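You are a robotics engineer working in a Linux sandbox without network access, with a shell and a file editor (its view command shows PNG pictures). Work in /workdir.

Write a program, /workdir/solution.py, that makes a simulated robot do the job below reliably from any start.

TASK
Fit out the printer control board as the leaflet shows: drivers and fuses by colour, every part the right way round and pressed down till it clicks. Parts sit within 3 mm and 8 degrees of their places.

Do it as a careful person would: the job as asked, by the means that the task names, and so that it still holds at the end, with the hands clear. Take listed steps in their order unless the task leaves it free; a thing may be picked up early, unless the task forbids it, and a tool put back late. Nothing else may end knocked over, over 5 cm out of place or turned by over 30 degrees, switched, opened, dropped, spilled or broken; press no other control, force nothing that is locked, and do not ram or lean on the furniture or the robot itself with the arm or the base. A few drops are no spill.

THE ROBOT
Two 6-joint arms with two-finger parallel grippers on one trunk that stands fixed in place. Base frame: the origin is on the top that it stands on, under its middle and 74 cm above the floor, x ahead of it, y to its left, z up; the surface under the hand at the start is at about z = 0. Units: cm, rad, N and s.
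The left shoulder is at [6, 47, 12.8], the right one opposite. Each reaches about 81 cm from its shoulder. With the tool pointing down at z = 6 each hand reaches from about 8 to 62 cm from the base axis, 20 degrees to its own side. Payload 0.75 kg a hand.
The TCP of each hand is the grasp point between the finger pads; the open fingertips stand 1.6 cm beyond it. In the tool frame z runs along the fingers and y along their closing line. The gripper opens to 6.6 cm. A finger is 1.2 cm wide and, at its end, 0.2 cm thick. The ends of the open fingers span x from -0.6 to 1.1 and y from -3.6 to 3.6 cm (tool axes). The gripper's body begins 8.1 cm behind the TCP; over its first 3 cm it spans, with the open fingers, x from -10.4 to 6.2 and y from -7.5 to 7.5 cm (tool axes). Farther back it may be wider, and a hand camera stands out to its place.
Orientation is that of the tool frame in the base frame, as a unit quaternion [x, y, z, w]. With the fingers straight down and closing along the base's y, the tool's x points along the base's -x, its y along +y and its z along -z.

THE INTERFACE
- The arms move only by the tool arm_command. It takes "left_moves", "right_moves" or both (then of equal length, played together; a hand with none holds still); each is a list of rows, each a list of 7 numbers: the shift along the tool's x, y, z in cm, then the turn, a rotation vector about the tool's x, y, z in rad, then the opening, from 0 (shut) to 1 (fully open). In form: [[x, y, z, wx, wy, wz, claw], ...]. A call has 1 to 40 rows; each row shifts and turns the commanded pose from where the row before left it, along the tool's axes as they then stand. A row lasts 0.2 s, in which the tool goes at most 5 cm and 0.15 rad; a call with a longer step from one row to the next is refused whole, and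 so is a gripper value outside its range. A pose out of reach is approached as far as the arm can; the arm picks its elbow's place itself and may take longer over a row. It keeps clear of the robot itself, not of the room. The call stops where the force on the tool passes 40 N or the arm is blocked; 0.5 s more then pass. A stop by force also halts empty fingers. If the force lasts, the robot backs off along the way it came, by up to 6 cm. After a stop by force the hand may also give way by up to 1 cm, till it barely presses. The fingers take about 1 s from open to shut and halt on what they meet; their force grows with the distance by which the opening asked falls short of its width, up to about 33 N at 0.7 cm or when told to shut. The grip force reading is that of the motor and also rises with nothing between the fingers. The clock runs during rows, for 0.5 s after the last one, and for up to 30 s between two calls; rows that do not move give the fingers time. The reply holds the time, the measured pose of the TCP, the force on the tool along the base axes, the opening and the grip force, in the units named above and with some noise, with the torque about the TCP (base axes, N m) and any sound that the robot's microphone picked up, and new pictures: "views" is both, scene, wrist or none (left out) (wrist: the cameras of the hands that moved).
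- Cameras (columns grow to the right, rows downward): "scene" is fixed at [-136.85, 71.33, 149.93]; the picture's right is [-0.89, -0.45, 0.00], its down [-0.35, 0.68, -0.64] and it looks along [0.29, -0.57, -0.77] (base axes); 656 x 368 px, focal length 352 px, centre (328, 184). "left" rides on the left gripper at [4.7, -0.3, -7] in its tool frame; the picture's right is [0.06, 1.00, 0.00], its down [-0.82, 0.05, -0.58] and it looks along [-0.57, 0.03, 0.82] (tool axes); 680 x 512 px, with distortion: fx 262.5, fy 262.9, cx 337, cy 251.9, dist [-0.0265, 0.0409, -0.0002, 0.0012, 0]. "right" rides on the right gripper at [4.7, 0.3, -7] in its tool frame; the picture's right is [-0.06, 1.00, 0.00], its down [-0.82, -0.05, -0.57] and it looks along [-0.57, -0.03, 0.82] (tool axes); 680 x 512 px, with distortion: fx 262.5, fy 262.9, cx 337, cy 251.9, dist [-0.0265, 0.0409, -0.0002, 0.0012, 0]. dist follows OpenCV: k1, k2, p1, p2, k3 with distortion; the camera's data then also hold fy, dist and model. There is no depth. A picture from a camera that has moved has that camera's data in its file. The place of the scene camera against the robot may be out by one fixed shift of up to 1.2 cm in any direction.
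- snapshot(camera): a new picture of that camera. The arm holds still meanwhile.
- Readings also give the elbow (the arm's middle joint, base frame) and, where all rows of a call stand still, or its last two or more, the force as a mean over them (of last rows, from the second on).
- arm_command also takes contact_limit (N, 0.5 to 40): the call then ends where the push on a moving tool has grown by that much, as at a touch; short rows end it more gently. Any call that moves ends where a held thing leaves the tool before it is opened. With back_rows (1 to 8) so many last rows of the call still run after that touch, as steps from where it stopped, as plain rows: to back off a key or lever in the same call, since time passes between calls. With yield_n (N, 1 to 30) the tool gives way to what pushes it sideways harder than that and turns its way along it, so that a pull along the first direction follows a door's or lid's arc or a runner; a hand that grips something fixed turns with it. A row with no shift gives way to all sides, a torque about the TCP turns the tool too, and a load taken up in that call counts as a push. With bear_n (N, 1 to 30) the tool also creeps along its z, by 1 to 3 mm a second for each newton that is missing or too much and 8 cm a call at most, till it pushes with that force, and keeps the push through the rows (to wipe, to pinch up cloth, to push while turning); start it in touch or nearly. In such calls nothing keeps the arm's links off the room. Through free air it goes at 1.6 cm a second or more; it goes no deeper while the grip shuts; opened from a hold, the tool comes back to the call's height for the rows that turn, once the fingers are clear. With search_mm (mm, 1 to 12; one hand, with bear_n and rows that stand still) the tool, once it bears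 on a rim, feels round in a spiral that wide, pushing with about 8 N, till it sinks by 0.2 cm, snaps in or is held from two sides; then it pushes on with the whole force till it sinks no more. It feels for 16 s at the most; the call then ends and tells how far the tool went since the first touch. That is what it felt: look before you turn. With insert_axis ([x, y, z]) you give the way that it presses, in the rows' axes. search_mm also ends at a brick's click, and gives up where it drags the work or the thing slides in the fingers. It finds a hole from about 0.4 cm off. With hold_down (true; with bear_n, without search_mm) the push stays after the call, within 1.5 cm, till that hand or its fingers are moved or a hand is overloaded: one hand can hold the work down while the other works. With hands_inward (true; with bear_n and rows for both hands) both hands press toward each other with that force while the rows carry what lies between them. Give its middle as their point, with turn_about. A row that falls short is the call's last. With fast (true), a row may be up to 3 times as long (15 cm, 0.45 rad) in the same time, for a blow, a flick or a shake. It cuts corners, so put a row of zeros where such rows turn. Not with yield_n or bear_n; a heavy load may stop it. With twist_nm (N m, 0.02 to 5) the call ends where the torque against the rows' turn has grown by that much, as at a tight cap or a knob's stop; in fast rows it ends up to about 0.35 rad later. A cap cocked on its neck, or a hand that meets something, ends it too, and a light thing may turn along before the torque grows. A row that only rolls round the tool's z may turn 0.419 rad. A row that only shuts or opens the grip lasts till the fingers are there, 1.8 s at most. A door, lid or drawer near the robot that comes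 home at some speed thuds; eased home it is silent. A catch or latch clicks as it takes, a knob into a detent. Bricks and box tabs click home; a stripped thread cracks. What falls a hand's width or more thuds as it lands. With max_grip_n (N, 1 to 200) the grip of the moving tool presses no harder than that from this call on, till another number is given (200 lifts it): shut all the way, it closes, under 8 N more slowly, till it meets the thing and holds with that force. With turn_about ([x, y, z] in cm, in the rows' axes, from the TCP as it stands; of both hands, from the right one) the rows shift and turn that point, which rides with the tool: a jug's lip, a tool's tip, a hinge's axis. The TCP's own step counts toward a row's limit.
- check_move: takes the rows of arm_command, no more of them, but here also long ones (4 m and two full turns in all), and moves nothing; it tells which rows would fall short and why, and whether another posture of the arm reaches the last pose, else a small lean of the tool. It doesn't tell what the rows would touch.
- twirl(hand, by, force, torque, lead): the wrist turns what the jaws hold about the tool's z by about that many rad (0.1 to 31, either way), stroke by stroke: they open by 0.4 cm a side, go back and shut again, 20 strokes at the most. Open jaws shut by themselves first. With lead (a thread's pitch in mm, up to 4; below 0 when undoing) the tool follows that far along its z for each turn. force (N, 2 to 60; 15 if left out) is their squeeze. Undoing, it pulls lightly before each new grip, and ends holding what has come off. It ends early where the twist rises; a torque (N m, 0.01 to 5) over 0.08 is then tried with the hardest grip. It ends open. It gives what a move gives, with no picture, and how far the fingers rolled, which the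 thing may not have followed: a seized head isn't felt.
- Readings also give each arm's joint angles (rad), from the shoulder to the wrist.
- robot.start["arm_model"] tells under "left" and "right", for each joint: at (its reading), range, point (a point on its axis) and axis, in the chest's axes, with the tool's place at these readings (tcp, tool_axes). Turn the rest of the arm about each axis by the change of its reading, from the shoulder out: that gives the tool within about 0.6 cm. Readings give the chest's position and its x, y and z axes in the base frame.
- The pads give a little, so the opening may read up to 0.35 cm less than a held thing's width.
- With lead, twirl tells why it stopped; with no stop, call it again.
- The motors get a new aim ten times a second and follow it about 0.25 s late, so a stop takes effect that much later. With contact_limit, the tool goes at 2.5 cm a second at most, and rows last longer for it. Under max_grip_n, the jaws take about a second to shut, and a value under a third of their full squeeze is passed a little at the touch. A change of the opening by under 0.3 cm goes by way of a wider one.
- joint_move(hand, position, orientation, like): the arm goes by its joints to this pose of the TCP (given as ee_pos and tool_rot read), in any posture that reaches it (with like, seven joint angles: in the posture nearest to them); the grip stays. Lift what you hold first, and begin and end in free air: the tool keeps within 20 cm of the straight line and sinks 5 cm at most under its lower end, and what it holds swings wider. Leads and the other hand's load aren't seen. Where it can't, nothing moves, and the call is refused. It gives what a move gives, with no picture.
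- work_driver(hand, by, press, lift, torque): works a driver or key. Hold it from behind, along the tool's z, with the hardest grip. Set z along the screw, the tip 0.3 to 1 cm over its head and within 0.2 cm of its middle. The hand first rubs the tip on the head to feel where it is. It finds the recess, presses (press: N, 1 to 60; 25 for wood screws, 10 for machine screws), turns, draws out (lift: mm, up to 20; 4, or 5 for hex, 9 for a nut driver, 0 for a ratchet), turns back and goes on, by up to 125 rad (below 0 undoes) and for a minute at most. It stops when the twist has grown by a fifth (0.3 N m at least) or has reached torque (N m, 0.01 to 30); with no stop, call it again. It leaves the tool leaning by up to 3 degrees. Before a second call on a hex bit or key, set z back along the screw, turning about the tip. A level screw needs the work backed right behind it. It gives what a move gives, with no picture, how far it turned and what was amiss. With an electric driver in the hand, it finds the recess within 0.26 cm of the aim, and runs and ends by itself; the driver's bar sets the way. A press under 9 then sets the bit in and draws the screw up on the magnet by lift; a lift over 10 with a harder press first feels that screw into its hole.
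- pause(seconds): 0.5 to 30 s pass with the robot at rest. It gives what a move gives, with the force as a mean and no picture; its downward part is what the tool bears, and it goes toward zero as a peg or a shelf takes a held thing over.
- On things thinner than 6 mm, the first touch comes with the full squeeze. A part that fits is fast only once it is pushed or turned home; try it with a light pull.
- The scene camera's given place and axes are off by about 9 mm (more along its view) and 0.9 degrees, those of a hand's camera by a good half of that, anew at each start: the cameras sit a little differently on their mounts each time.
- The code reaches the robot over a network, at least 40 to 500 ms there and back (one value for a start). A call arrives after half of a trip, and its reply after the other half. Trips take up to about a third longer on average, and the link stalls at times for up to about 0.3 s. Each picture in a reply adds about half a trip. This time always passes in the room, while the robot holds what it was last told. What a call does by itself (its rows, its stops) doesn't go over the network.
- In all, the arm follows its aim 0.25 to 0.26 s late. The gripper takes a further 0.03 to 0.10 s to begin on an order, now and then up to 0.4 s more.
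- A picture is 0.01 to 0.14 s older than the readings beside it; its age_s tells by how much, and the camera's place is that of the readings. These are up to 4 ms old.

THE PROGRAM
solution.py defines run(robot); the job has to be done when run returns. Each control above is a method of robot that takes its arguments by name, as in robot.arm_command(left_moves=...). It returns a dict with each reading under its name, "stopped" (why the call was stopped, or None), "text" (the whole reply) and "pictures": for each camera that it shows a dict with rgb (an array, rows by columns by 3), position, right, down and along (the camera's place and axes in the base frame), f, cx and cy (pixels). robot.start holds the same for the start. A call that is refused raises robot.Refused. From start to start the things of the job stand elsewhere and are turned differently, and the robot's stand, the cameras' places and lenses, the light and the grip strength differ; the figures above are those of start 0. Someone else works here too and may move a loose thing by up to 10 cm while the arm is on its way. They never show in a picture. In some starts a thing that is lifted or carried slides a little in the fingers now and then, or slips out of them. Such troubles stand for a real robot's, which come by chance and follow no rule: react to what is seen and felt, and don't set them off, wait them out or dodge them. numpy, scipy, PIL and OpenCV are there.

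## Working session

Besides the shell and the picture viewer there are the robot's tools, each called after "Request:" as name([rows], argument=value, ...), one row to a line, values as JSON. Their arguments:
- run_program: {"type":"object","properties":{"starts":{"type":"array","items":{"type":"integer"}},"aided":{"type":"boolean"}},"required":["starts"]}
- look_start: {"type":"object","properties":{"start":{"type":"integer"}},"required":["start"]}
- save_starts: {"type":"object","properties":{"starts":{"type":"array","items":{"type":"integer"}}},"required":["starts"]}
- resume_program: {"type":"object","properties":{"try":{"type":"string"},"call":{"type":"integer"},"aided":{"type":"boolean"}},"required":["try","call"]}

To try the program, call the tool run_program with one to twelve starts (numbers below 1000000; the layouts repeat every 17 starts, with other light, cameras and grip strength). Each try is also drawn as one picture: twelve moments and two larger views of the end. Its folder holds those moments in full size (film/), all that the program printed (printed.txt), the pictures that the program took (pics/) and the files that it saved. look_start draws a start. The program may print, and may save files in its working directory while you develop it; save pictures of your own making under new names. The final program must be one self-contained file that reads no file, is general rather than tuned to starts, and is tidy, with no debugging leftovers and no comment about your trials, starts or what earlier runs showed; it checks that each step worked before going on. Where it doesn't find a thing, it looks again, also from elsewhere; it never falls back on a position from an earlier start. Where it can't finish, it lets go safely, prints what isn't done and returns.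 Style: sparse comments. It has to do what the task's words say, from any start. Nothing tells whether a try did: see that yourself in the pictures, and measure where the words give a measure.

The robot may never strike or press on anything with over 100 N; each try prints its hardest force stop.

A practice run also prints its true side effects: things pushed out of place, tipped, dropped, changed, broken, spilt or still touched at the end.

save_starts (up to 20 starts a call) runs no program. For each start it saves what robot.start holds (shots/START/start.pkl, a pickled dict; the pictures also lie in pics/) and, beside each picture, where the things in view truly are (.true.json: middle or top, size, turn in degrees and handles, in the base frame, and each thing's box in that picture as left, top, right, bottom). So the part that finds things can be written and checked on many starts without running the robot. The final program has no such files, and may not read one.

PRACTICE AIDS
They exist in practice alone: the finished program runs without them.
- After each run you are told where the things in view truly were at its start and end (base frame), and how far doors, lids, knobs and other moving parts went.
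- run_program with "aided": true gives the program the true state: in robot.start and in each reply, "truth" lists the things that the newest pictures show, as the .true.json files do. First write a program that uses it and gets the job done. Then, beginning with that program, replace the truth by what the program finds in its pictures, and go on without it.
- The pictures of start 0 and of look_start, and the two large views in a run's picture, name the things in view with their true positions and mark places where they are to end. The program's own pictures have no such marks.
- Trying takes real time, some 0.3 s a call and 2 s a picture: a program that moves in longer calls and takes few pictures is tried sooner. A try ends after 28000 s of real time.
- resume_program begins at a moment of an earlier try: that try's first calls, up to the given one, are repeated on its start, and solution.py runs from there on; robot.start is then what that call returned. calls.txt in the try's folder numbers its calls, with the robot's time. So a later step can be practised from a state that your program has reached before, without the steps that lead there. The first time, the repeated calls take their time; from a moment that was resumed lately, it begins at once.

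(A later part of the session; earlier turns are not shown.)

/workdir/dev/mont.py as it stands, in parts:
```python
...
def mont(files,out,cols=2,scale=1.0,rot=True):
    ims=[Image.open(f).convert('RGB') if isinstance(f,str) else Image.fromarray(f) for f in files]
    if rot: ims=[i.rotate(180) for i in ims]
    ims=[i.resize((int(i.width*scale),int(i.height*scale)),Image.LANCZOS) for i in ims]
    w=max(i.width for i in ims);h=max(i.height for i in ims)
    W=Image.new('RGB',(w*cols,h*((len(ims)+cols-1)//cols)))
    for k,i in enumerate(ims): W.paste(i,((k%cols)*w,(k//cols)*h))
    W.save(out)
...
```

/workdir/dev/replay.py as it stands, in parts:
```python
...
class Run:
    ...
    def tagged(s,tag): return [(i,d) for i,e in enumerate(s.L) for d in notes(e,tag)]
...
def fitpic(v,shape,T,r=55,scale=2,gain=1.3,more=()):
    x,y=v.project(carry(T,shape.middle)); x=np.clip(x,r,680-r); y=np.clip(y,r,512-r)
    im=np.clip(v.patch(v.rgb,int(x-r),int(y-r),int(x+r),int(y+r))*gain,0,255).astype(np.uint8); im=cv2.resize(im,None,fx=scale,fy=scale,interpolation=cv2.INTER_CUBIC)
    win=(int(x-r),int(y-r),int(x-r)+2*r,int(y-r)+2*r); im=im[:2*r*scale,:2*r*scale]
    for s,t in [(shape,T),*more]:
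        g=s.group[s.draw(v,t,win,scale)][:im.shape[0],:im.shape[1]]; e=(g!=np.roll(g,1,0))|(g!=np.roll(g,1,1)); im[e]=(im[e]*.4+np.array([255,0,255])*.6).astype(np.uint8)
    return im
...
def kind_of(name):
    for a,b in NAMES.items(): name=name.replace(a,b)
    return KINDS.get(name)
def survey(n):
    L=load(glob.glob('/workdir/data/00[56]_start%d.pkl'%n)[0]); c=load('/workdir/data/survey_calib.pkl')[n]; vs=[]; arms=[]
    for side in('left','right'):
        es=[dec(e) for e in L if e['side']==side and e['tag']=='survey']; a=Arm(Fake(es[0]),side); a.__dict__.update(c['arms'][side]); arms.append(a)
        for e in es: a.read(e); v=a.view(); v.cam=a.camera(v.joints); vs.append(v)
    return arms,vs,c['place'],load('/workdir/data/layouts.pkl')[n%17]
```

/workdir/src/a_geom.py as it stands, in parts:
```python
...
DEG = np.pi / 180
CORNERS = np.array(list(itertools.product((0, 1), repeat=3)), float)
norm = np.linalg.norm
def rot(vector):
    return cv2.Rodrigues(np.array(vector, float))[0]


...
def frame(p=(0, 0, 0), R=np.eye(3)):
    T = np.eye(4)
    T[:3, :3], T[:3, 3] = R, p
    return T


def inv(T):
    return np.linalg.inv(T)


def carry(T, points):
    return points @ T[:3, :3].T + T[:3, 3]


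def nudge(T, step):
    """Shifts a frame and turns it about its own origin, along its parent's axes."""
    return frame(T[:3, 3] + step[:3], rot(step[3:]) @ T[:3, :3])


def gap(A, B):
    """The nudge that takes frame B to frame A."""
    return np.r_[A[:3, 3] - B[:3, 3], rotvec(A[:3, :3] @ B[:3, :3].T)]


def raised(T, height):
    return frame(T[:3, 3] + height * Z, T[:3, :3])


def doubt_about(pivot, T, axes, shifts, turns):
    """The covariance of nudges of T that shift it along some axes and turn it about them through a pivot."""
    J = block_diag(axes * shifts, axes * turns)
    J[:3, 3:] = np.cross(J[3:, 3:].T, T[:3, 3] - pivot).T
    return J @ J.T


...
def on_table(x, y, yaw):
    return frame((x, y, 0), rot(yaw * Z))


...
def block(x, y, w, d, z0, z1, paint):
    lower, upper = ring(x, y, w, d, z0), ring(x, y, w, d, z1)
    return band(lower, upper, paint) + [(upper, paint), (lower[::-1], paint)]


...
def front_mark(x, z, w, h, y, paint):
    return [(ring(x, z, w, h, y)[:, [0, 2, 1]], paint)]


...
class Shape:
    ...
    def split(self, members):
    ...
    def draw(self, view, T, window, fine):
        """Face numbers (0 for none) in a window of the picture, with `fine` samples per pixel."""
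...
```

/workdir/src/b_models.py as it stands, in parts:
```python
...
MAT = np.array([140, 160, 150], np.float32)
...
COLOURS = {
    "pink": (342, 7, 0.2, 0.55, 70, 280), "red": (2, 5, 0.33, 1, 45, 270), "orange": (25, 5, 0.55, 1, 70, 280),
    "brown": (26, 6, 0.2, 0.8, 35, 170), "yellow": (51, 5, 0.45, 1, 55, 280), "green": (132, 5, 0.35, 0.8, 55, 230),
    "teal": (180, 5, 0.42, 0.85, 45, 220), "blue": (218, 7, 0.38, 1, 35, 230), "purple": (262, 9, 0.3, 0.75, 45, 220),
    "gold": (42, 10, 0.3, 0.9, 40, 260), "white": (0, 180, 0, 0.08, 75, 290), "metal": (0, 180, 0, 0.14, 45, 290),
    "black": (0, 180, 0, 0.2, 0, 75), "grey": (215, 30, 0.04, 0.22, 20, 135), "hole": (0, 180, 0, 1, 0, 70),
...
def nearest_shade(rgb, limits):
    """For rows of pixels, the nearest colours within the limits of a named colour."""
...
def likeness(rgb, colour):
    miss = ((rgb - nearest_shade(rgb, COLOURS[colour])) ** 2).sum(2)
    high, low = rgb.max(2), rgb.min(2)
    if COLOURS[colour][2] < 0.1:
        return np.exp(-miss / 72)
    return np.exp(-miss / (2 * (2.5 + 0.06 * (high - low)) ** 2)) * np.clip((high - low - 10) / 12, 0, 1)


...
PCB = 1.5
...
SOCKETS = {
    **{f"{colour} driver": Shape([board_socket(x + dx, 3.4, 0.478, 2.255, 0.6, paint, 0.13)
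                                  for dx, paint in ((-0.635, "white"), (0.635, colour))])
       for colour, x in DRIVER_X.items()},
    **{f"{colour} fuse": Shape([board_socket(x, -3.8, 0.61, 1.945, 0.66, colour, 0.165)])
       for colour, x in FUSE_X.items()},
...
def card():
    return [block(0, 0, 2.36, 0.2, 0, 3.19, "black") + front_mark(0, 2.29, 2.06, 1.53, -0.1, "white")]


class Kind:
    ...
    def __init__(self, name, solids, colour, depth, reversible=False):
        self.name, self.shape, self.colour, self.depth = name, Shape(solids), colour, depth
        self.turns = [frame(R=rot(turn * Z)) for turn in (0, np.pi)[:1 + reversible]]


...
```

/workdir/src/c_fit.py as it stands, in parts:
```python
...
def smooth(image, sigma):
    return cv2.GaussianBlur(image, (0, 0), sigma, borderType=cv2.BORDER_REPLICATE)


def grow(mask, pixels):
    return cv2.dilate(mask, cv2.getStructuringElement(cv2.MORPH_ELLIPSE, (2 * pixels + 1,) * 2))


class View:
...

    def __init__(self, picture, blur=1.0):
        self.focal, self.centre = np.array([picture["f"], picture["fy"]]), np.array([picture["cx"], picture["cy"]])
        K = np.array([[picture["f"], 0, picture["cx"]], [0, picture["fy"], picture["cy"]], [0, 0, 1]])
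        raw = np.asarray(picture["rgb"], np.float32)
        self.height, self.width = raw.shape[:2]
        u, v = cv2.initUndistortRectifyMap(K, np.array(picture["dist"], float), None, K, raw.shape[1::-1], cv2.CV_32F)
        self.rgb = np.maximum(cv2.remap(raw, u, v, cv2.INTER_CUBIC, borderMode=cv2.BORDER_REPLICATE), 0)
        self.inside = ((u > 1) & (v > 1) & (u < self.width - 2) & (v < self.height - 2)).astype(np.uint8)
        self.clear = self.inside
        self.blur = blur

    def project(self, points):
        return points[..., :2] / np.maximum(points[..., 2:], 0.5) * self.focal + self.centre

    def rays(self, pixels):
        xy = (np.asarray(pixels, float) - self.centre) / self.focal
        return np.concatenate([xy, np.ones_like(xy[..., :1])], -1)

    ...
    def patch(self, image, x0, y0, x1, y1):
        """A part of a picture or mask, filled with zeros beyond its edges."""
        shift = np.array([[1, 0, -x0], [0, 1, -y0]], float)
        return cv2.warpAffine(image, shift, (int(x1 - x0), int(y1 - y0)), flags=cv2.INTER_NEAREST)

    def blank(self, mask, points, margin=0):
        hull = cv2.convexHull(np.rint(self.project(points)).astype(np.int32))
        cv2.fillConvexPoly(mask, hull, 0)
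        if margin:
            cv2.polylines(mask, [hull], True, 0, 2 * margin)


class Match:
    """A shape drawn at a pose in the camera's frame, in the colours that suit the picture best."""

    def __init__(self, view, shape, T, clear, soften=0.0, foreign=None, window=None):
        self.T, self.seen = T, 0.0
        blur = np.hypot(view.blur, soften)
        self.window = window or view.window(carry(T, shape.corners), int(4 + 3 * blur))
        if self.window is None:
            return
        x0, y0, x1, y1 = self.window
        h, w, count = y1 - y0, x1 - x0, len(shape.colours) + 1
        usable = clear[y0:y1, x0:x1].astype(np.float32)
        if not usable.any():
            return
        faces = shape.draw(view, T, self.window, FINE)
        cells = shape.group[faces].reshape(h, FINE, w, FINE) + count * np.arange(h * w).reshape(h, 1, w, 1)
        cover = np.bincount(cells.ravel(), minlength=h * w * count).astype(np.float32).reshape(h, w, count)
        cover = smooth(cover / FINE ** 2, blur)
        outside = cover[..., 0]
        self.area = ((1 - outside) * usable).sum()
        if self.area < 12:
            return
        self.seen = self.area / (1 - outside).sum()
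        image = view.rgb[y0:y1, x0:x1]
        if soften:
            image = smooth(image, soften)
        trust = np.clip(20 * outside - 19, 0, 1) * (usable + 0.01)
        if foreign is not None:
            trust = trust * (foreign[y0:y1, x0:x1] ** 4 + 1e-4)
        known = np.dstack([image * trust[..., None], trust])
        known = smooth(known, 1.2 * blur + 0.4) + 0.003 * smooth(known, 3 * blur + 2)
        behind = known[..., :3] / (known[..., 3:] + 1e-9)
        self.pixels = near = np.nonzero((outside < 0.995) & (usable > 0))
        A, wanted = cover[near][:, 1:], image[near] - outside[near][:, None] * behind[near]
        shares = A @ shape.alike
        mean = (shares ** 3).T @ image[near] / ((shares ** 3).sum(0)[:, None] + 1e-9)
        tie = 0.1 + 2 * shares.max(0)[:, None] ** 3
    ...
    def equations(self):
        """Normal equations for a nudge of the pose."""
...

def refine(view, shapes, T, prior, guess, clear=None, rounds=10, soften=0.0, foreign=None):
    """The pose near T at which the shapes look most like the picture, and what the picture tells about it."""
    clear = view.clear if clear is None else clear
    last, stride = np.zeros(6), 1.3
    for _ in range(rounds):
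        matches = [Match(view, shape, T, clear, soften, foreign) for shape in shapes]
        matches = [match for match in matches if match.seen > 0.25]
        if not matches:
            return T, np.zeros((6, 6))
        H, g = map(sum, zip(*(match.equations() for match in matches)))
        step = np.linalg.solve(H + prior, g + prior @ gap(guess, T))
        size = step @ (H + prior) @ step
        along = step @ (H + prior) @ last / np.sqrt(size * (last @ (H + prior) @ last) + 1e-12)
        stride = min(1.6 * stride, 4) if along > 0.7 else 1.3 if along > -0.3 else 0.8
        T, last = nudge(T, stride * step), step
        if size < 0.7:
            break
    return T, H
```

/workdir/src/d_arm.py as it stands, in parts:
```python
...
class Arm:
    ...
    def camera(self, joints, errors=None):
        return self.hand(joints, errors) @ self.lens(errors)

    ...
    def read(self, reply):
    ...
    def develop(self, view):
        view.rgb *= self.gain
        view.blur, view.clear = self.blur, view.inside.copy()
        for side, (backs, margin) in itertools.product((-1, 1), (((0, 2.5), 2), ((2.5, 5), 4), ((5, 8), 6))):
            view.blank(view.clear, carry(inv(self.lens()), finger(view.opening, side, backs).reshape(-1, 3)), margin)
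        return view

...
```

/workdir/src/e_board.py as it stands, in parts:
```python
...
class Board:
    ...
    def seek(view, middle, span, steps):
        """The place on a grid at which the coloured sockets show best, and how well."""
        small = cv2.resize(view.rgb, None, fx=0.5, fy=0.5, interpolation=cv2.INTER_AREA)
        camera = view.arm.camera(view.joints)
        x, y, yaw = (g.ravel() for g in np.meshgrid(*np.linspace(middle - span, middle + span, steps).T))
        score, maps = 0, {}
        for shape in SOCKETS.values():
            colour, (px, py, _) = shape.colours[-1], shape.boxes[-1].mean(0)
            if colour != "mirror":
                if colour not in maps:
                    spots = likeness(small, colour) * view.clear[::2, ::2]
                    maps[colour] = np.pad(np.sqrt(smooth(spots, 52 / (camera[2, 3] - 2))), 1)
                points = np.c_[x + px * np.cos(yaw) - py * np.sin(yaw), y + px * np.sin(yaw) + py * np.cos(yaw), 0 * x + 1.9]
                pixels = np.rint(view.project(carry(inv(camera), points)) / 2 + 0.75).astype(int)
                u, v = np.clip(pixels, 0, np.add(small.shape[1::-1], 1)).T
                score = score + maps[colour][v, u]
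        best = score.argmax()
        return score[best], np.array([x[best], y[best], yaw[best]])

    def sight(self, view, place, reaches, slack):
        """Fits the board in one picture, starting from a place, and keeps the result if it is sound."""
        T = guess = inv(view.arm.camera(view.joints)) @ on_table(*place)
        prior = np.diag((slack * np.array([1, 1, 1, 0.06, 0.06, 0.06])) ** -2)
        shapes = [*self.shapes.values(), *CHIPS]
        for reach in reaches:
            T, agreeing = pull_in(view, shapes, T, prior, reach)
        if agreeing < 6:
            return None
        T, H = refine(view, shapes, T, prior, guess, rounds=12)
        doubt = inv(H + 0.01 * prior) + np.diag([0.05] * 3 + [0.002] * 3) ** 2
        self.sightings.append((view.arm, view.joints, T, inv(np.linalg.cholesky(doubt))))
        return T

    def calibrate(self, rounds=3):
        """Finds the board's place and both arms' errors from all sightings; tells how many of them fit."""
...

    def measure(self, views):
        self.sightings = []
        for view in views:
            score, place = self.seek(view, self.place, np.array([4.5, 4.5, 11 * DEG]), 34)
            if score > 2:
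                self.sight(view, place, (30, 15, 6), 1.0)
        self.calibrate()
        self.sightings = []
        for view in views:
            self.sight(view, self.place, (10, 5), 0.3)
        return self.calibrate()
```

View /workdir/tmp/m.png

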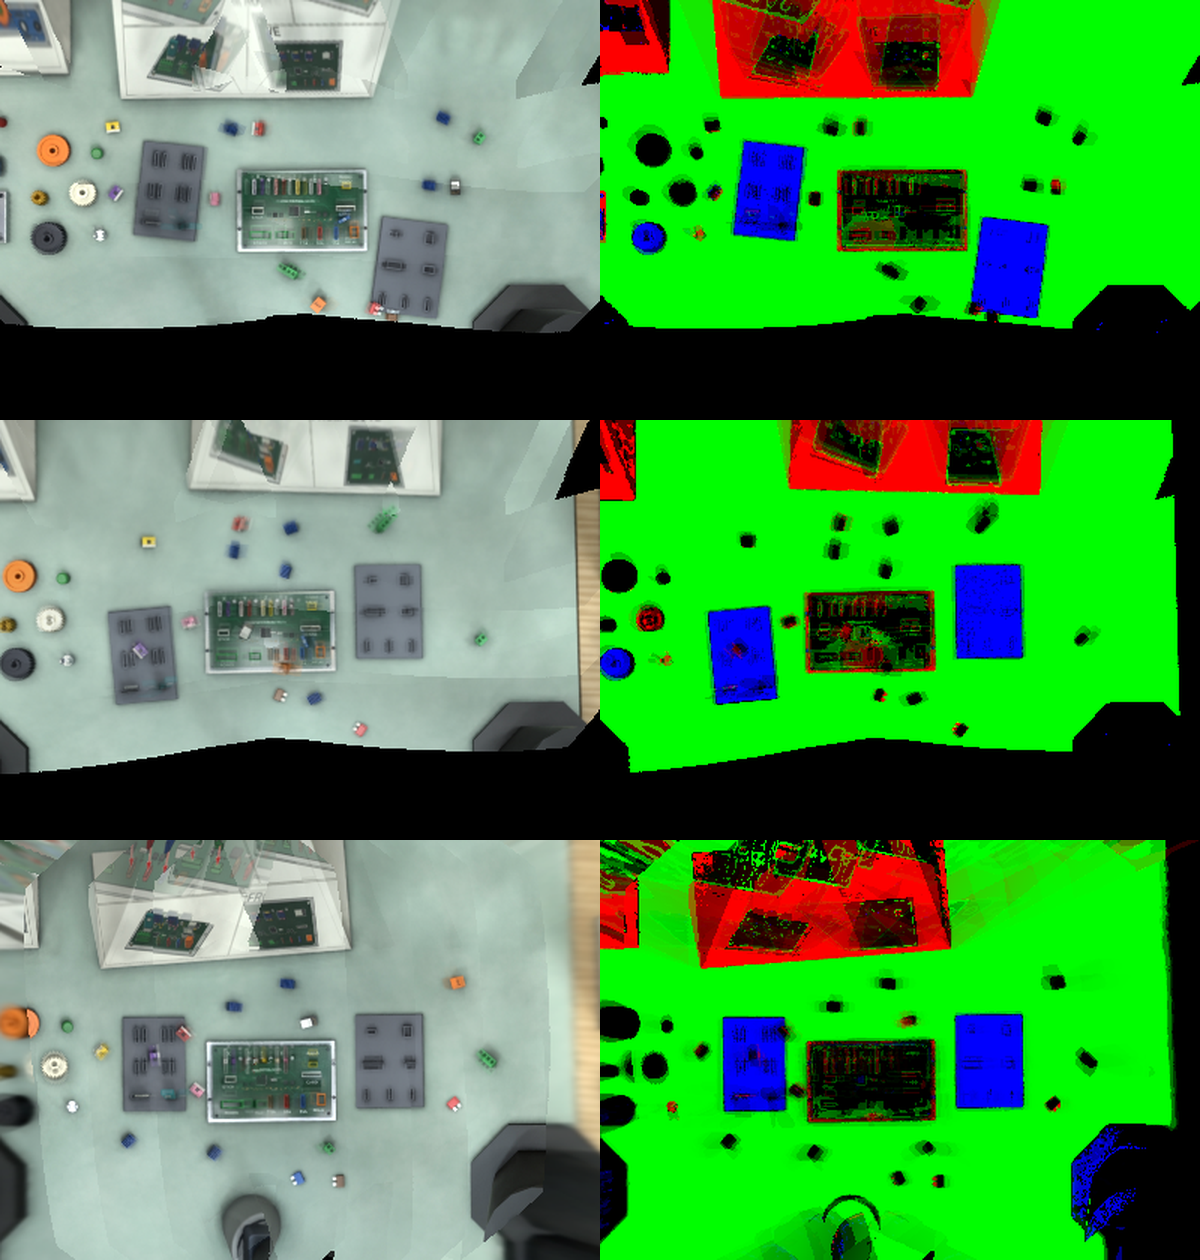

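```bash
cd /workdir; cp -r src tmp/src_ctx3; cat > tmp/mk.py <<'E'
import re
def sub(f,a,b,n=1):
    s=open(f).read(); assert a in s,(f,a); open(f,'w').write(s.replace(a,b) if n==0 else s.replace(a,b,n))
f='src/c_fit.py'; s=open(f).read()
s=s[:s.index('def refine(')]+'''def refine(views, shapes, T, prior, guess=None, rounds=10, soften=0.0, slack=1e-3):
    """The pose near T at which the shapes look most like the pictures, what these tell about it, and the matches.

    Each camera may be out of its place by about `slack`."""
    guess = T if guess is None else guess
    shifts = np.zeros((len(views), 3))
    prior = block_diag(prior, np.eye(shifts.size) / slack ** 2)
    last, stride = np.zeros(len(prior)), 1.3
    for _ in range(rounds):
        H, g, matches = prior.copy(), prior @ np.r_[gap(guess, T), -shifts.ravel()], []
        for (k, view), shape in itertools.product(enumerate(views), shapes):
            match = Match(view, shape, inv(view.camera) @ frame(shifts[k]) @ T, soften)
            if match.seen > 0.25:
                A = np.zeros((6, len(prior)))
                A[:3, :3] = A[3:, 3:6] = A[:3, 6 + 3 * k:9 + 3 * k] = view.camera[:3, :3].T
                normal, slope = match.equations()
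                H, g, matches = H + A.T @ normal @ A, g + A.T @ slope, matches + [match]
        step = np.linalg.solve(H, g)
        size = step @ H @ step
        along = step @ H @ last / np.sqrt(size * (last @ H @ last) + 1e-12)
        stride = min(1.6 * stride, 4) if along > 0.7 else 1.3 if along > -0.3 else 0.8
        T, shifts, last = nudge(T, stride * step[:6]), shifts + stride * step[6:].reshape(-1, 3), step
        if size < 0.7:
            break
    return T, (H - prior)[:6, :6], matches
'''
open(f,'w').write(s)
sub(f,"def __init__(self, view, shape, T, clear, soften=0.0, foreign=None, window=None):","def __init__(self, view, shape, T, soften=0.0):")
sub(f,"self.window = window or view.window","self.window = view.window")
sub(f,"usable = clear[y0:y1","usable = view.clear[y0:y1")
sub(f,"""        if foreign is not None:
            trust = trust * (foreign[y0:y1, x0:x1] ** 4 + 1e-4)""","""        if view.foreign is not None:
            trust = trust * (view.foreign[y0:y1, x0:x1] ** 4 + 1e-4)""")
sub(f,"""        self.clear = self.inside
        self.blur = blur
""","""        self.clear, self.foreign = self.inside, None
""")
sub(f,"def __init__(self, picture, blur=1.0):","def __init__(self, picture):")
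f='src/d_arm.py'
sub(f,"view.blur, view.clear = self.blur, view.inside.copy()","view.blur, view.clear, view.camera = self.blur, view.inside.copy(), self.camera(view.joints)")
f='src/e_board.py'
sub(f,"        camera = view.arm.camera(view.joints)\n","")
sub(f,"52 / (camera[2, 3]","52 / (view.camera[2, 3]"); sub(f,"carry(inv(camera), points)","carry(inv(view.camera), points)")
sub(f,"T = guess = inv(view.arm.camera(view.joints)) @ on_table(*place)","T = inv(view.camera) @ on_table(*place)")
sub(f,"""        T, H = refine(view, shapes, T, prior, guess, rounds=12)
        doubt = inv(H + 0.01 * prior) + np.diag""","""        T, H, _ = refine([view], shapes, view.camera @ T, prior, on_table(*place), rounds=12)
        T, axes = inv(view.camera) @ T, np.kron(np.eye(2), view.camera[:3, :3])
        doubt = inv(axes.T @ H @ axes + 0.01 * prior) + np.diag""")
s=open(f).read()
s=s[:s.index("    def measure(")]+'''    def measure(self, views):
        for rough in (True, False):
            self.sightings = []
            for view in views:
                if rough:
                    score, place = self.seek(view, self.place, np.array([4.5, 4.5, 11 * DEG]), 34)
                    if score > 2:
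                        self.sight(view, place, (30, 15, 6), 1.0)
                else:
                    self.sight(view, self.place, (10, 5), 0.3)
            fitting = self.calibrate()
            for view in views:
                view.camera = view.arm.camera(view.joints)
        return fitting
'''
open(f,'w').write(s)
f='src/b_models.py'
sub(f,'''    return [block(0, 0, 2.36, 0.2, 0, 3.19, "black") + front_mark(0, 2.29, 2.06, 1.53, -0.1, "white")]''','''    head = block(0, 0, 2.36, 0.2, 1.2, 3.19, "black") + front_mark(0, 2.29, 2.06, 1.53, -0.1, "white")
    return [head, block(0, 0, 2.36, 0.2, 0, 1.2, "mirror")]''')
sub('dev/replay.py',"v.cam=a.camera(v.joints); vs.append(v)","v.cam=v.camera; vs.append(v)")
E
./py tmp/mk.py; head -3 tmp/mk.py > dev/ed.py
cat > src/g_scene.py <<'E'
from f_space import *

# ---------------------------------------------------------------- recognising a part

SUPPORTS = np.array([0, 0.65, PCB, PCB + 0.7])
UPS = sorted((np.array(up) / norm(up) for up in itertools.product((0, 1, -1), repeat=3) if any(up)), key=np.count_nonzero)


def surprise(squares):
    return np.log1p(np.minimum(squares, 3000) / 120)


class Patch(View):
    """The piece of a picture round a point, at a resolution of so many pixels per cm at most."""

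    def __init__(self, view, kind, point, radius, resolution, twins):
        spot = carry(inv(view.camera), point)
        pixels = view.focal[0] / max(spot[2], 1)
        scale, half = min(1, resolution / pixels), int(min(radius * pixels * norm(view.rays(view.project(spot))), 250))
        corner = view.project(spot).astype(int) - half
        rgb, clear = (view.patch(image, *corner, *corner + 2 * half) for image in (view.rgb, view.clear))
        self.width = self.height = max(int(2 * half * scale), 1)
        scale = self.width / (2 * half)
        self.rgb = cv2.resize(rgb, (self.width,) * 2, interpolation=cv2.INTER_AREA)
        self.clear = cv2.resize(clear, (self.width,) * 2, interpolation=cv2.INTER_AREA)
        self.focal, self.centre = view.focal * scale, (view.centre - corner + 0.5) * scale - 0.5
        self.camera, self.blur = view.camera, max(view.blur * scale, 0.55)
        for points in twins:
            if carry(inv(view.camera), points)[:, 2].min() > 2:
                self.blank(self.clear, carry(inv(view.camera), points), 1)
        own = likeness(self.rgb, kind.colour)
        turns = np.arange(0, 2 * np.pi, 0.15)
        rim = tuple(((0.5 + 0.47 * np.array([np.sin(turns), np.cos(turns)])) * self.width).astype(int))
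        ground = np.vstack([MAT, smooth(self.rgb, 0.8)[rim][(self.clear[rim] > 0) & (own[rim] < 0.5)]]) + 1
        lengths, products = (ground ** 2).sum(1), self.rgb @ ground.T
        light = np.clip(products / lengths, 0.65, 1.08)
        self.strange = surprise((self.rgb ** 2).sum(2) + (light * (light * lengths - 2 * products)).min(2))
        self.gains = {colour: self.clear * (self.strange - 0.3 - surprise(
            ((self.rgb - nearest_shade(self.rgb, COLOURS[colour])) ** 2).sum(2))) for colour in set(kind.shape.colours)}
        self.gains["mirror"] = 0 * self.strange
        self.foreign = 1 - np.clip(np.max([self.gains[colour] for colour in kind.telling], 0) / 1.5, 0, 1)

    def scores(self, shape, T, places):
        """How well a shape's colours fit, turned as in T, with its middle at each of some places."""
        T = inv(self.camera) @ T
        middle, pixels = self.project(carry(T, shape.middle)), self.project(carry(T, shape.corners))
        window = np.r_[pixels.min(0), pixels.max(0) + 2].astype(int)
        groups, total = shape.group[shape.draw(self, T, window, 2)], 0 * self.strange
        for colour, gain in self.gains.items():
            mask = np.array([0] + [c == colour != "mirror" for c in shape.colours], np.float32)[groups]
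            if mask.sum() > 12:
                mask = cv2.resize(mask, None, fx=0.5, fy=0.5, interpolation=cv2.INTER_AREA)
                total = total + cv2.filter2D(gain, -1, mask, anchor=np.rint(middle - window[:2]).astype(int).tolist(),
                                             borderType=cv2.BORDER_CONSTANT)
        return map_coordinates(total, self.project(carry(inv(self.camera), places)).T[::-1], order=1) * self.worth(T)

    def worth(self, T):
        """The area that a pixel stands for."""
        return T[2, 3] ** 3 / norm(T[:3, 3]) / self.focal.prod()


def merit(match):
    """How much better a drawn part explains its pixels than the ground round it does, and its area."""
    (x0, y0, x1, y1), near, view = match.window, match.pixels, match.view
    cover = match.cover[near][:, 1:]
    allowed = nearest_shade(match.paints[None], [COLOURS[colour] for colour in match.shape.colours])[0]
    miss = surprise(((match.residual + cover @ (match.paints - allowed)) ** 2).sum(1))
    share = np.minimum(3 * cover @ [0.3 if colour == "mirror" else 1 for colour in match.shape.colours], 1)
    return np.array([share @ (view.strange[y0:y1, x0:x1][near] - miss), cover.sum()]) * view.worth(match.T)


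def resting(shape, T):
    """The pose flat on the nearest support that T stands for, or None if T is clearly tilted."""
    up = max(UPS[:6], key=lambda up: T[2, :3] @ up)
    if T[2, :3] @ up < np.cos(8 * DEG):
        return None
    R = rot(np.cross(T[:3, :3] @ up, Z)) @ T[:3, :3]
    T = frame(carry(T, shape.middle) - R @ shape.middle, R)
    drops = np.array([0, 0.6, 0.78, PCB]) - carry(T, shape.corners)[:, 2].min()
    return raised(T, min(drops, key=abs) * (abs(drops).min() < 0.25))


def recognise(views, kind, point, twins, close, hints=()):
    """The pose near a point in which a part explains some pictures best: pose, score and score per area."""
    shape, span = kind.shape, 1.3
    radius = norm(shape.size) / 2 + span
    patches = [Patch(view, kind, point, radius, 11, twins) for view in views]
    steps = np.arange(-span, span, 0.12)
    grid = np.array(list(itertools.product(point[0] + steps, point[1] + steps, SUPPORTS)))
    options = []
    for up, yaw in itertools.product(UPS if close else UPS[:6], np.arange(0, 360, 20) * DEG):
        if len(kind.turns) == 1 or (*up[:2], yaw < 3) > (0, 0, False):
            R = rot(yaw * Z) @ rot(np.arccos(up[2]) * X) @ rot(np.arctan2(*up[:2]) * Z)
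            places = grid - ((shape.vertices - shape.middle) @ R[2]).min() * Z
            scores = sum(patch.scores(shape, frame(point - R @ shape.middle, R), places) for patch in patches)
            options.append((scores.max() * (1 if abs(up).max() == 1 else 0.93),
                            frame(places[scores.argmax()] - R @ shape.middle, R)))
    starts = list(hints)
    for _, T in sorted(options, key=lambda option: -option[0]):
        if len(starts) < (8 if close else 4) and all(norm(gap(T, other)[3:]) > 0.6 for other in starts):
            starts.append(T)

    def fitted(T, doubt, **options):
        prior = inv(doubt_about(carry(T, shape.middle), T, np.eye(3), *doubt))
        T, _, matches = refine(patches, [shape], T, prior, slack=0.08 if close else 0.15, **options)
        score, area = sum(map(merit, matches), np.zeros(2))
        return SimpleNamespace(kind=kind, pose=T, score=score / len(views), fit=score / (area + 0.5))

    def worth(found):
        return found.score * (0.94 if resting(shape, found.pose) is None else 1)

    found = sorted((fitted(T, (0.4, 0.3), rounds=7) for T in starts), key=worth)
    if close:
        patches = [Patch(view, kind, carry(found[-1].pose, shape.middle), radius, 40, twins) for view in views]
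        starts = [each.pose for each in found[-3:] if worth(each) > 0.8 * worth(found[-1])]
        starts += [found[-1].pose @ frame(R=rot(np.pi * Z))]
        found = sorted((fitted(T, (0.4, 0.3)) for T in starts), key=worth)
    flat = resting(shape, found[-1].pose)
    best = found[-1] if flat is None else fitted(flat, ((0.4, 0.4, 0.06), (0.008, 0.008, 0.2)))
    best.others = found  # DEV
    return best


# ---------------------------------------------------------------- the table from above

CELL = 0.25
GRID = np.dstack(np.meshgrid(np.arange(-6, 64, CELL), np.arange(-58, 42, CELL)))


def cell_of(points):
    return (points[..., :2] - GRID[0, 0]) / CELL


def tinted(rgb, red, blue, dark, light):
    tint = np.log((rgb[..., ::2] + 1) / (rgb[..., 1:2] + 1))
    return (abs(tint - (red, blue)) < 0.065).all(2) & (dark < rgb[..., 1]) & (rgb[..., 1] < light)


class Chart:
    """Pictures laid over each other on a level plane, the nearer ones counting more."""

    def __init__(self, views, height):
        self.layers = []
        for view in views:
            points = carry(inv(view.camera), np.dstack([GRID, np.full(GRID.shape[:2], height)]))
            pixels = view.project(points).astype(np.float32)
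            weight = cv2.remap(view.clear, pixels, None, cv2.INTER_NEAREST) * (points[..., 2] > 1)
            self.layers.append((cv2.remap(smooth(view.rgb, 0.7), pixels, None, cv2.INTER_LINEAR),
                                (weight * (view.camera[2, 3] / norm(points, axis=2)) ** 4).astype(np.float32)))
        self.weight = sum(weight for _, weight in self.layers)

    def share(self, test, *values):
        return sum(test(rgb, *values) * weight for rgb, weight in self.layers) / (self.weight + 0.01)

    def holders(self):
        """The poses of the grey trays that show in full, by their number."""
        grey = (smooth(self.share(tinted, -0.02, 0.11, 30, 140), 1) > 0.45).astype(np.uint8)
        found = {}
        for contour in cv2.findContours(grey, cv2.RETR_EXTERNAL, cv2.CHAIN_APPROX_NONE)[0]:
            middle, size, angle = cv2.minAreaRect(contour)
            if abs(min(size) * CELL - 10.8) < 1.5 and abs(max(size) * CELL - 15.6) < 1.5:
                def misses(x):
                    local = (GRID[0, 0] + contour[:, 0] * CELL - x[:2]) @ rot(x[2] * Z)[:2, :2]
                    return (abs(local) - x[3:] / 2).max(1)

                yaw = ((angle + 90 * (size[0] > size[1])) % 180 - 180) * DEG
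                x = least_squares(misses, [*GRID[0, 0] + np.multiply(middle, CELL), yaw, 10.8, 15.6], loss="cauchy", f_scale=0.15).x
                found[int(x[4] - x[3] < 4.8)] = on_table(*x[:3])
        return found

    def spots(self, colour, allowed):
        """The middles of small patches of a colour, the clearest first."""
        share = self.share(likeness, colour)
        strength = smooth(share, 0.5 / CELL) - 1.6 * smooth(share, 1.5 / CELL)
        peaks = (strength == grow(strength, 4)) & (strength > 0.025) & allowed
        return [np.r_[spot, 1.3] for spot in GRID[peaks][np.argsort(-strength[peaks])]]


def best_views(views, point, count):
    """The nearest pictures that show what lies round a point."""
    def shows(view):
        points = carry(inv(view.camera), point + 1.4 * (CORNERS - 0.5))
        return points[:, 2].min() > 3 and map_coordinates(view.clear, view.project(points).T[::-1], order=0).all()

    return sorted(filter(shows, views), key=lambda view: norm(view.camera[:3, 3] - point))[:count]
E
cat > tmp/mk.py <<'E'
from ed import *
sub('src/b_models.py',"""        self.turns = [""","""        self.telling = [colour] + {"radio": ["metal"], "card": ["white"]}.get(name, ["white"] * ("driver" in name))
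        self.turns = [""")
E
./py tmp/mk.py
cat > dev/t_close.py <<'E'
from replay import *
from g_scene import *
import time
def twins(kind,B): return [carry(B,s.boxes[-1][0]+CORNERS*(s.boxes[-1][1]-s.boxes[-1][0])) for s in SOCKETS.values() if s.colours[-1]==kind.colour]
def tilt(T): return np.arccos(T[2,2].clip(-1,1))/DEG
if __name__=='__main__':
  ims=[]; rng=np.random.default_rng(0)
  for n in sys.argv[1].split(','):
    R=Run('data/011_start%s.pkl'%n); G={}
    for i,d in R.tagged('part'): G.setdefault(str(d),[]).append(i)
    print(list(G.items())[:2])
E
./py dev/t_close.py 12 | cut -c1-600; cat dev/x1.py
```

```text
[("{'name': 'pink motor driver', 'truth': {'name': 'pink motor driver', 'centre': [20.5, 13.9, 0.6], 'size': [1.6, 2.0, 1.1], 'yaw': 27.0, 'tilt': 180, 'foot_top_z': [0.0, 1.1]}}", [29, 30, 31, 32]), ("{'name': 'memory stick', 'truth': {'name': 'memory stick', 'centre': [21.1, 18.7, 2.9], 'size': [1.8, 0.8, 4.5], 'yaw': -117.0, 'tilt': 0, 'foot_top_z': [0.6, 5.1]}}", [34, 35, 36, 37, 38])]
def job(robot):
    startup(robot)
    done = set()
    for a in arms:
        for k, t in sorted(TRUTH.items(), key=lambda kt: kt[1]['centre'][0]):
            kind = next((w for w in ('holder', 'motor driver', 'heat sink', 'fuse', 'wide', 'narrow', 'relay', 'radio', 'stick', 'card') if w in k), None)
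            c = np.array(t['centre'])
            if kind is None or (c[1] > 0) != (a.side == 'left') or ((kind, t['tilt'] > 45) in done and kind != 'holder'): continue
            done.add((kind, t['tilt'] > 45)); sp = space(); n = 0
            for yaw, leans in ((-150, (-45, -30, 0)), (-90, (0,)), (-45, (-50, -40, -25)), (20, (-45, -30, 0)), (70, (-20, 0))):
                for lean, d in itertools.product(leans if kind != 'holder' else (0,), (2, 3.5, 5) if kind != 'holder' else (7,)):
                    T = aimed(c, facing(yaw * a.sign * DEG, lean * DEG), np.array([.5, 0, d])); q = a.reach(T)
                    if q is not None and sp.room(T, hand_balls(OPEN)) > .7:
                        go(a, q); note('part', name=k, truth=t); n += 1
                        note('miss', e=gap(a.hand(), T), bias=a.bias, way=a.way)
                        break
            print(k, n, end='; ')
        go(a, park(a), look=False)
run = recorded(job)
```

```bash
cd /workdir; cat > dev/t_close.py <<'E'
from replay import *
from g_scene import *
import time
def twins(kind,B): return [carry(B,s.boxes[-1][0]+CORNERS*(s.boxes[-1][1]-s.boxes[-1][0])) for s in SOCKETS.values() if s.colours[-1]==kind.colour]
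def tilt(T): return np.arccos(T[2,2].clip(-1,1))/DEG
def angle(kind,A,B): return min(norm(gap(A@u,B)[3:]) for u in kind.turns)/DEG
def rival(f): return max([o.score for o in f.others if angle(f.kind,o.pose,f.pose)>25]+[0])/max(o.score for o in f.others)
if __name__=='__main__':
  ims=[]; rng=np.random.default_rng(0)
  for n in sys.argv[1].split(','):
    R=Run('data/011_start%s.pkl'%n); G={}
    for i,d in R.tagged('part'): G.setdefault(d['name'],(d['truth'],[]))[1].append(i)
    for name,(t,ii) in G.items():
        kind=kind_of(t['name'])
        if not kind or len(ii)<2: continue
        vs=[R.view(i) for i in ii]; s=''; t0=time.process_time(); P=[]
        for a,b in list(zip(vs,vs[2:]+vs[:2]))[:4]:
            u=min([u for u in a.e['truth'] if u['name']==t['name']]+[t],key=lambda u:norm(np.subtract(u['centre'],t['centre']))+(u is t)*12)
            c=np.array(u['centre'])
            f=recognise([a,b],kind,c+rng.uniform(-.4,.4,3)+(.3,0,0),twins(kind,R.B),True); P.append(f.pose)
            s+=' |%s t%d a%d fit%.1f riv%.2f'%(((carry(f.pose,kind.shape.middle)-c)*10).round().astype(int),tilt(f.pose),angle(kind,f.pose,P[0]),f.fit,rival(f))
        ims.append(fitpic(a,kind.shape,inv(a.camera)@f.pose,45))
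        print(kind.name,u['tilt'],s,'%.1fs'%((time.process_time()-t0)/len(P)),flush=True)
  mont(ims,'tmp/m%s.png'%n,7)
E
./py dev/t_close.py 12 > tmp/o1 2>&1 & ./py dev/t_close.py 3,6; wait; cat tmp/o1
```

```text
card 0  |[ 1 -7 -3] t136 a0 fit1.2 riv0.25 |[  7  -3 -15] t95 a77 fit1.0 riv0.96 |[  7  -2 -17] t99 a92 fit0.6 riv0.72 |[ 3 -9 -4] t143 a8 fit1.6 riv0.97 1.3s
stick 0  |[ 5 -2 -1] t0 a0 fit0.6 riv0.54 |[ 5 -2 -1] t0 a2 fit1.4 riv0.78 |[ 5 -2 -1] t0 a1 fit0.9 riv0.69 |[ 6 -3 -1] t0 a3 fit0.9 riv0.60 2.0s
pink driver 0  |[  1 -15  30] t46 a0 fit-2.6 riv-0.00 |[ 5 -2 -1] t0 a60 fit1.0 riv0.04 |[  0 -15  29] t141 a143 fit-1.7 riv-0.00 |[ 5 -3 -1] t0 a60 fit0.9 riv0.15 2.1s
heat sink 0  |[ 7 -3 -3] t0 a0 fit1.6 riv0.00 |[ 7 -3 -1] t0 a0 fit2.2 riv0.00 |[ 7 -4 -3] t0 a0 fit2.1 riv0.00 |[ 7 -3 -3] t0 a0 fit1.6 riv0.00 0.6s
brown fuse 90  |[ 4 -2 -1] t89 a0 fit0.7 riv0.00 |[ 4 -1 -1] t89 a0 fit1.0 riv0.94 |[ 4 -2 -1] t89 a0 fit0.7 riv0.90 |[ 4 -1 -1] t89 a0 fit1.0 riv0.94 0.7s
narrow plug 90  |[ 4 -1 -1] t90 a0 fit1.6 riv0.99 |[ 5 -2 -1] t90 a1 fit1.6 riv0.99 |[ 4 -1 -1] t90 a0 fit1.6 riv0.99 |[ 5 -2 -1] t90 a1 fit1.6 riv0.99 1.2s
wide plug 14  |[7 3 2] t85 a0 fit0.4 riv0.00 |[ 7 -4 -2] t14 a82 fit0.7 riv0.98 |[ 9 -3  1] t141 a178 fit0.2 riv0.69 |[2 0 3] t170 a92 fit-0.1 riv-0.00 1.5s
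relay 0  |[1 2 2] t89 a0 fit1.5 riv0.88 |[ 4 -3 -1] t1 a90 fit2.4 riv0.00 |[ 4 -3 -1] t0 a89 fit2.0 riv0.89 |[ 4 -3 -1] t1 a89 fit2.4 riv0.90 1.0s
radio 51  |[ 7  3 -6] t105 a0 fit-0.1 riv-0.00 |[ 3 -3 -1] t50 a173 fit0.5 riv0.00 |[ 5 -2 -2] t50 a172 fit0.5 riv0.00 |[ 2 -3 -1] t49 a174 fit0.7 riv0.11 1.6s
heat sink 0  |[0 0 0] t0 a0 fit2.0 riv0.00 |[1 1 0] t0 a0 fit1.9 riv0.00 |[0 0 0] t0 a0 fit2.0 riv0.00 |[1 1 0] t0 a0 fit1.9 riv0.00 0.5s
stick 0  |[ 0  2 -1] t0 a0 fit0.7 riv0.58 |[ 0  2 -1] t0 a1 fit1.2 riv0.76 |[ 0  1 -1] t0 a2 fit0.7 riv0.71 |[ 1  2 -1] t0 a1 fit0.9 riv0.68 2.0s
card 0  |[ 0 11  2] t89 a0 fit0.2 riv0.00 |[  3   2 -13] t68 a161 fit0.2 riv0.00 |[  6   3 -24] t61 a170 fit0.1 riv0.00 |[-6 -2 -4] t144 a160 fit1.0 riv0.03 1.2s
pink driver 23  |[ 0  1 -1] t23 a0 fit0.6 riv0.09 |[ 1  2 -1] t22 a1 fit0.7 riv0.00 |[ 0  2 -1] t23 a0 fit0.7 riv0.08 |[ 0  1 -1] t23 a1 fit0.3 riv0.00 2.0s
blue fuse 90  |[ 1  1 -1] t88 a0 fit1.7 riv0.92 |[ 7  3 -1] t89 a178 fit1.4 riv0.93 |[ 1  1 -1] t88 a0 fit1.8 riv0.92 |[ 7  3 -1] t89 a178 fit1.4 riv0.93 0.7s
radio 42  |[-1  3 -2] t45 a0 fit-1.3 riv-0.00 |[ 1  1 -1] t43 a172 fit0.4 riv0.00 |[ 1  1 -1] t43 a172 fit0.1 riv0.00 |[-1  3 -2] t43 a7 fit-0.6 riv-0.00 1.5s
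relay 0  |[ 1  2 -1] t0 a0 fit2.5 riv0.92 |[6 5 0] t89 a89 fit2.3 riv0.96 |[ 1  2 -1] t0 a1 fit2.7 riv0.92 |[ 1  2 -1] t0 a0 fit2.4 riv0.94 1.0s
wide plug 0  |[ 1  2 -1] t0 a0 fit1.2 riv0.87 |[ 1  2 -1] t1 a1 fit0.6 riv0.96 |[ 1  2 -1] t1 a1 fit1.5 riv0.89 |[ 0  2 -1] t0 a0 fit1.1 riv0.94 1.6s
narrow plug 0  |[ 0  2 -1] t0 a0 fit1.6 riv0.99 |[ 1  2 -1] t1 a1 fit1.3 riv0.93 |[ 0  2 -1] t1 a0 fit1.7 riv1.00 |[ 1  2 -1] t1 a0 fit1.6 riv0.93 1.3s
pink driver 180  |[ 2 -4 -1] t179 a0 fit1.1 riv0.69 |[ 2 -4 -1] t179 a0 fit1.1 riv0.76 |[ 2 -4 -1] t179 a0 fit1.1 riv0.68 |[ 2 -4 -1] t179 a0 fit1.1 riv0.76 2.1s
stick 0  |[ 4 -5 -1] t0 a0 fit0.9 riv0.63 |[ 2 -4 -1] t0 a1 fit1.3 riv0.80 |[ 3 -5 -1] t0 a3 fit1.3 riv0.77 |[ 3 -4 -1] t0 a0 fit1.1 riv0.80 1.9s
card 0  |[ -8 -10 -11] t90 a0 fit-0.7 riv-0.00 |[  0  -9 -12] t87 a168 fit0.3 riv0.00 |[  6  -3 -13] t23 a165 fit0.4 riv0.82 |[ 0 -5 -2] t73 a175 fit0.2 riv0.00 1.1s
purple driver 0  |[ 4 -5 -1] t0 a0 fit-1.0 riv-0.00 |[  3 -10  -2] t57 a75 fit-0.8 riv-0.00 |[ 3 -4 -1] t0 a179 fit0.5 riv0.00 |[ 10 -12   1] t12 a131 fit-1.3 riv-0.00 2.0s
heat sink 0  |[ 2 -5  0] t0 a0 fit1.3 riv0.00 |[ 2 -5 -1] t0 a0 fit1.6 riv0.00 |[ 2 -5  0] t1 a0 fit1.9 riv0.00 |[ 2 -5 -1] t0 a0 fit1.3 riv0.00 0.6s
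red fuse 90  |[-1 -2 -1] t91 a0 fit2.0 riv0.00 |[ 0 -3 -1] t89 a1 fit2.1 riv0.00 |[-1 -3 -1] t90 a0 fit2.0 riv0.00 |[-1 -2 -1] t90 a0 fit1.8 riv0.00 0.7s
narrow plug 0  |[-1 -3 -1] t1 a0 fit1.6 riv0.97 |[-1 -3 -1] t0 a0 fit1.5 riv0.92 |[-1 -3 -1] t0 a0 fit1.6 riv0.92 1.3s
relay 90  |[ 0 -4 -1] t90 a0 fit1.7 riv0.00 |[ 3 -7 -5] t88 a89 fit2.2 riv0.98 |[  4 -12  -6] t89 a88 fit1.8 riv0.87 |[ 0 -4 -1] t90 a0 fit1.9 riv0.95 1.0s
radio 1  |[-1  0 -8] t0 a0 fit-0.9 riv-0.00 |[-9 -5 -2] t76 a123 fit-0.7 riv-0.00 |[-3  6 -7] t139 a149 fit-0.8 riv-0.00 |[ 0 -4  0] t1 a179 fit-0.2 riv-0.00 1.5s
wide plug 0  |[ 0 -6 -1] t3 a0 fit1.6 riv0.97 |[ 0 -6 -1] t2 a1 fit1.3 riv0.93 |[ 0 -5 -1] t2 a1 fit1.6 riv0.97 |[ 0 -6 -1] t2 a1 fit1.2 riv0.92 1.6s
```

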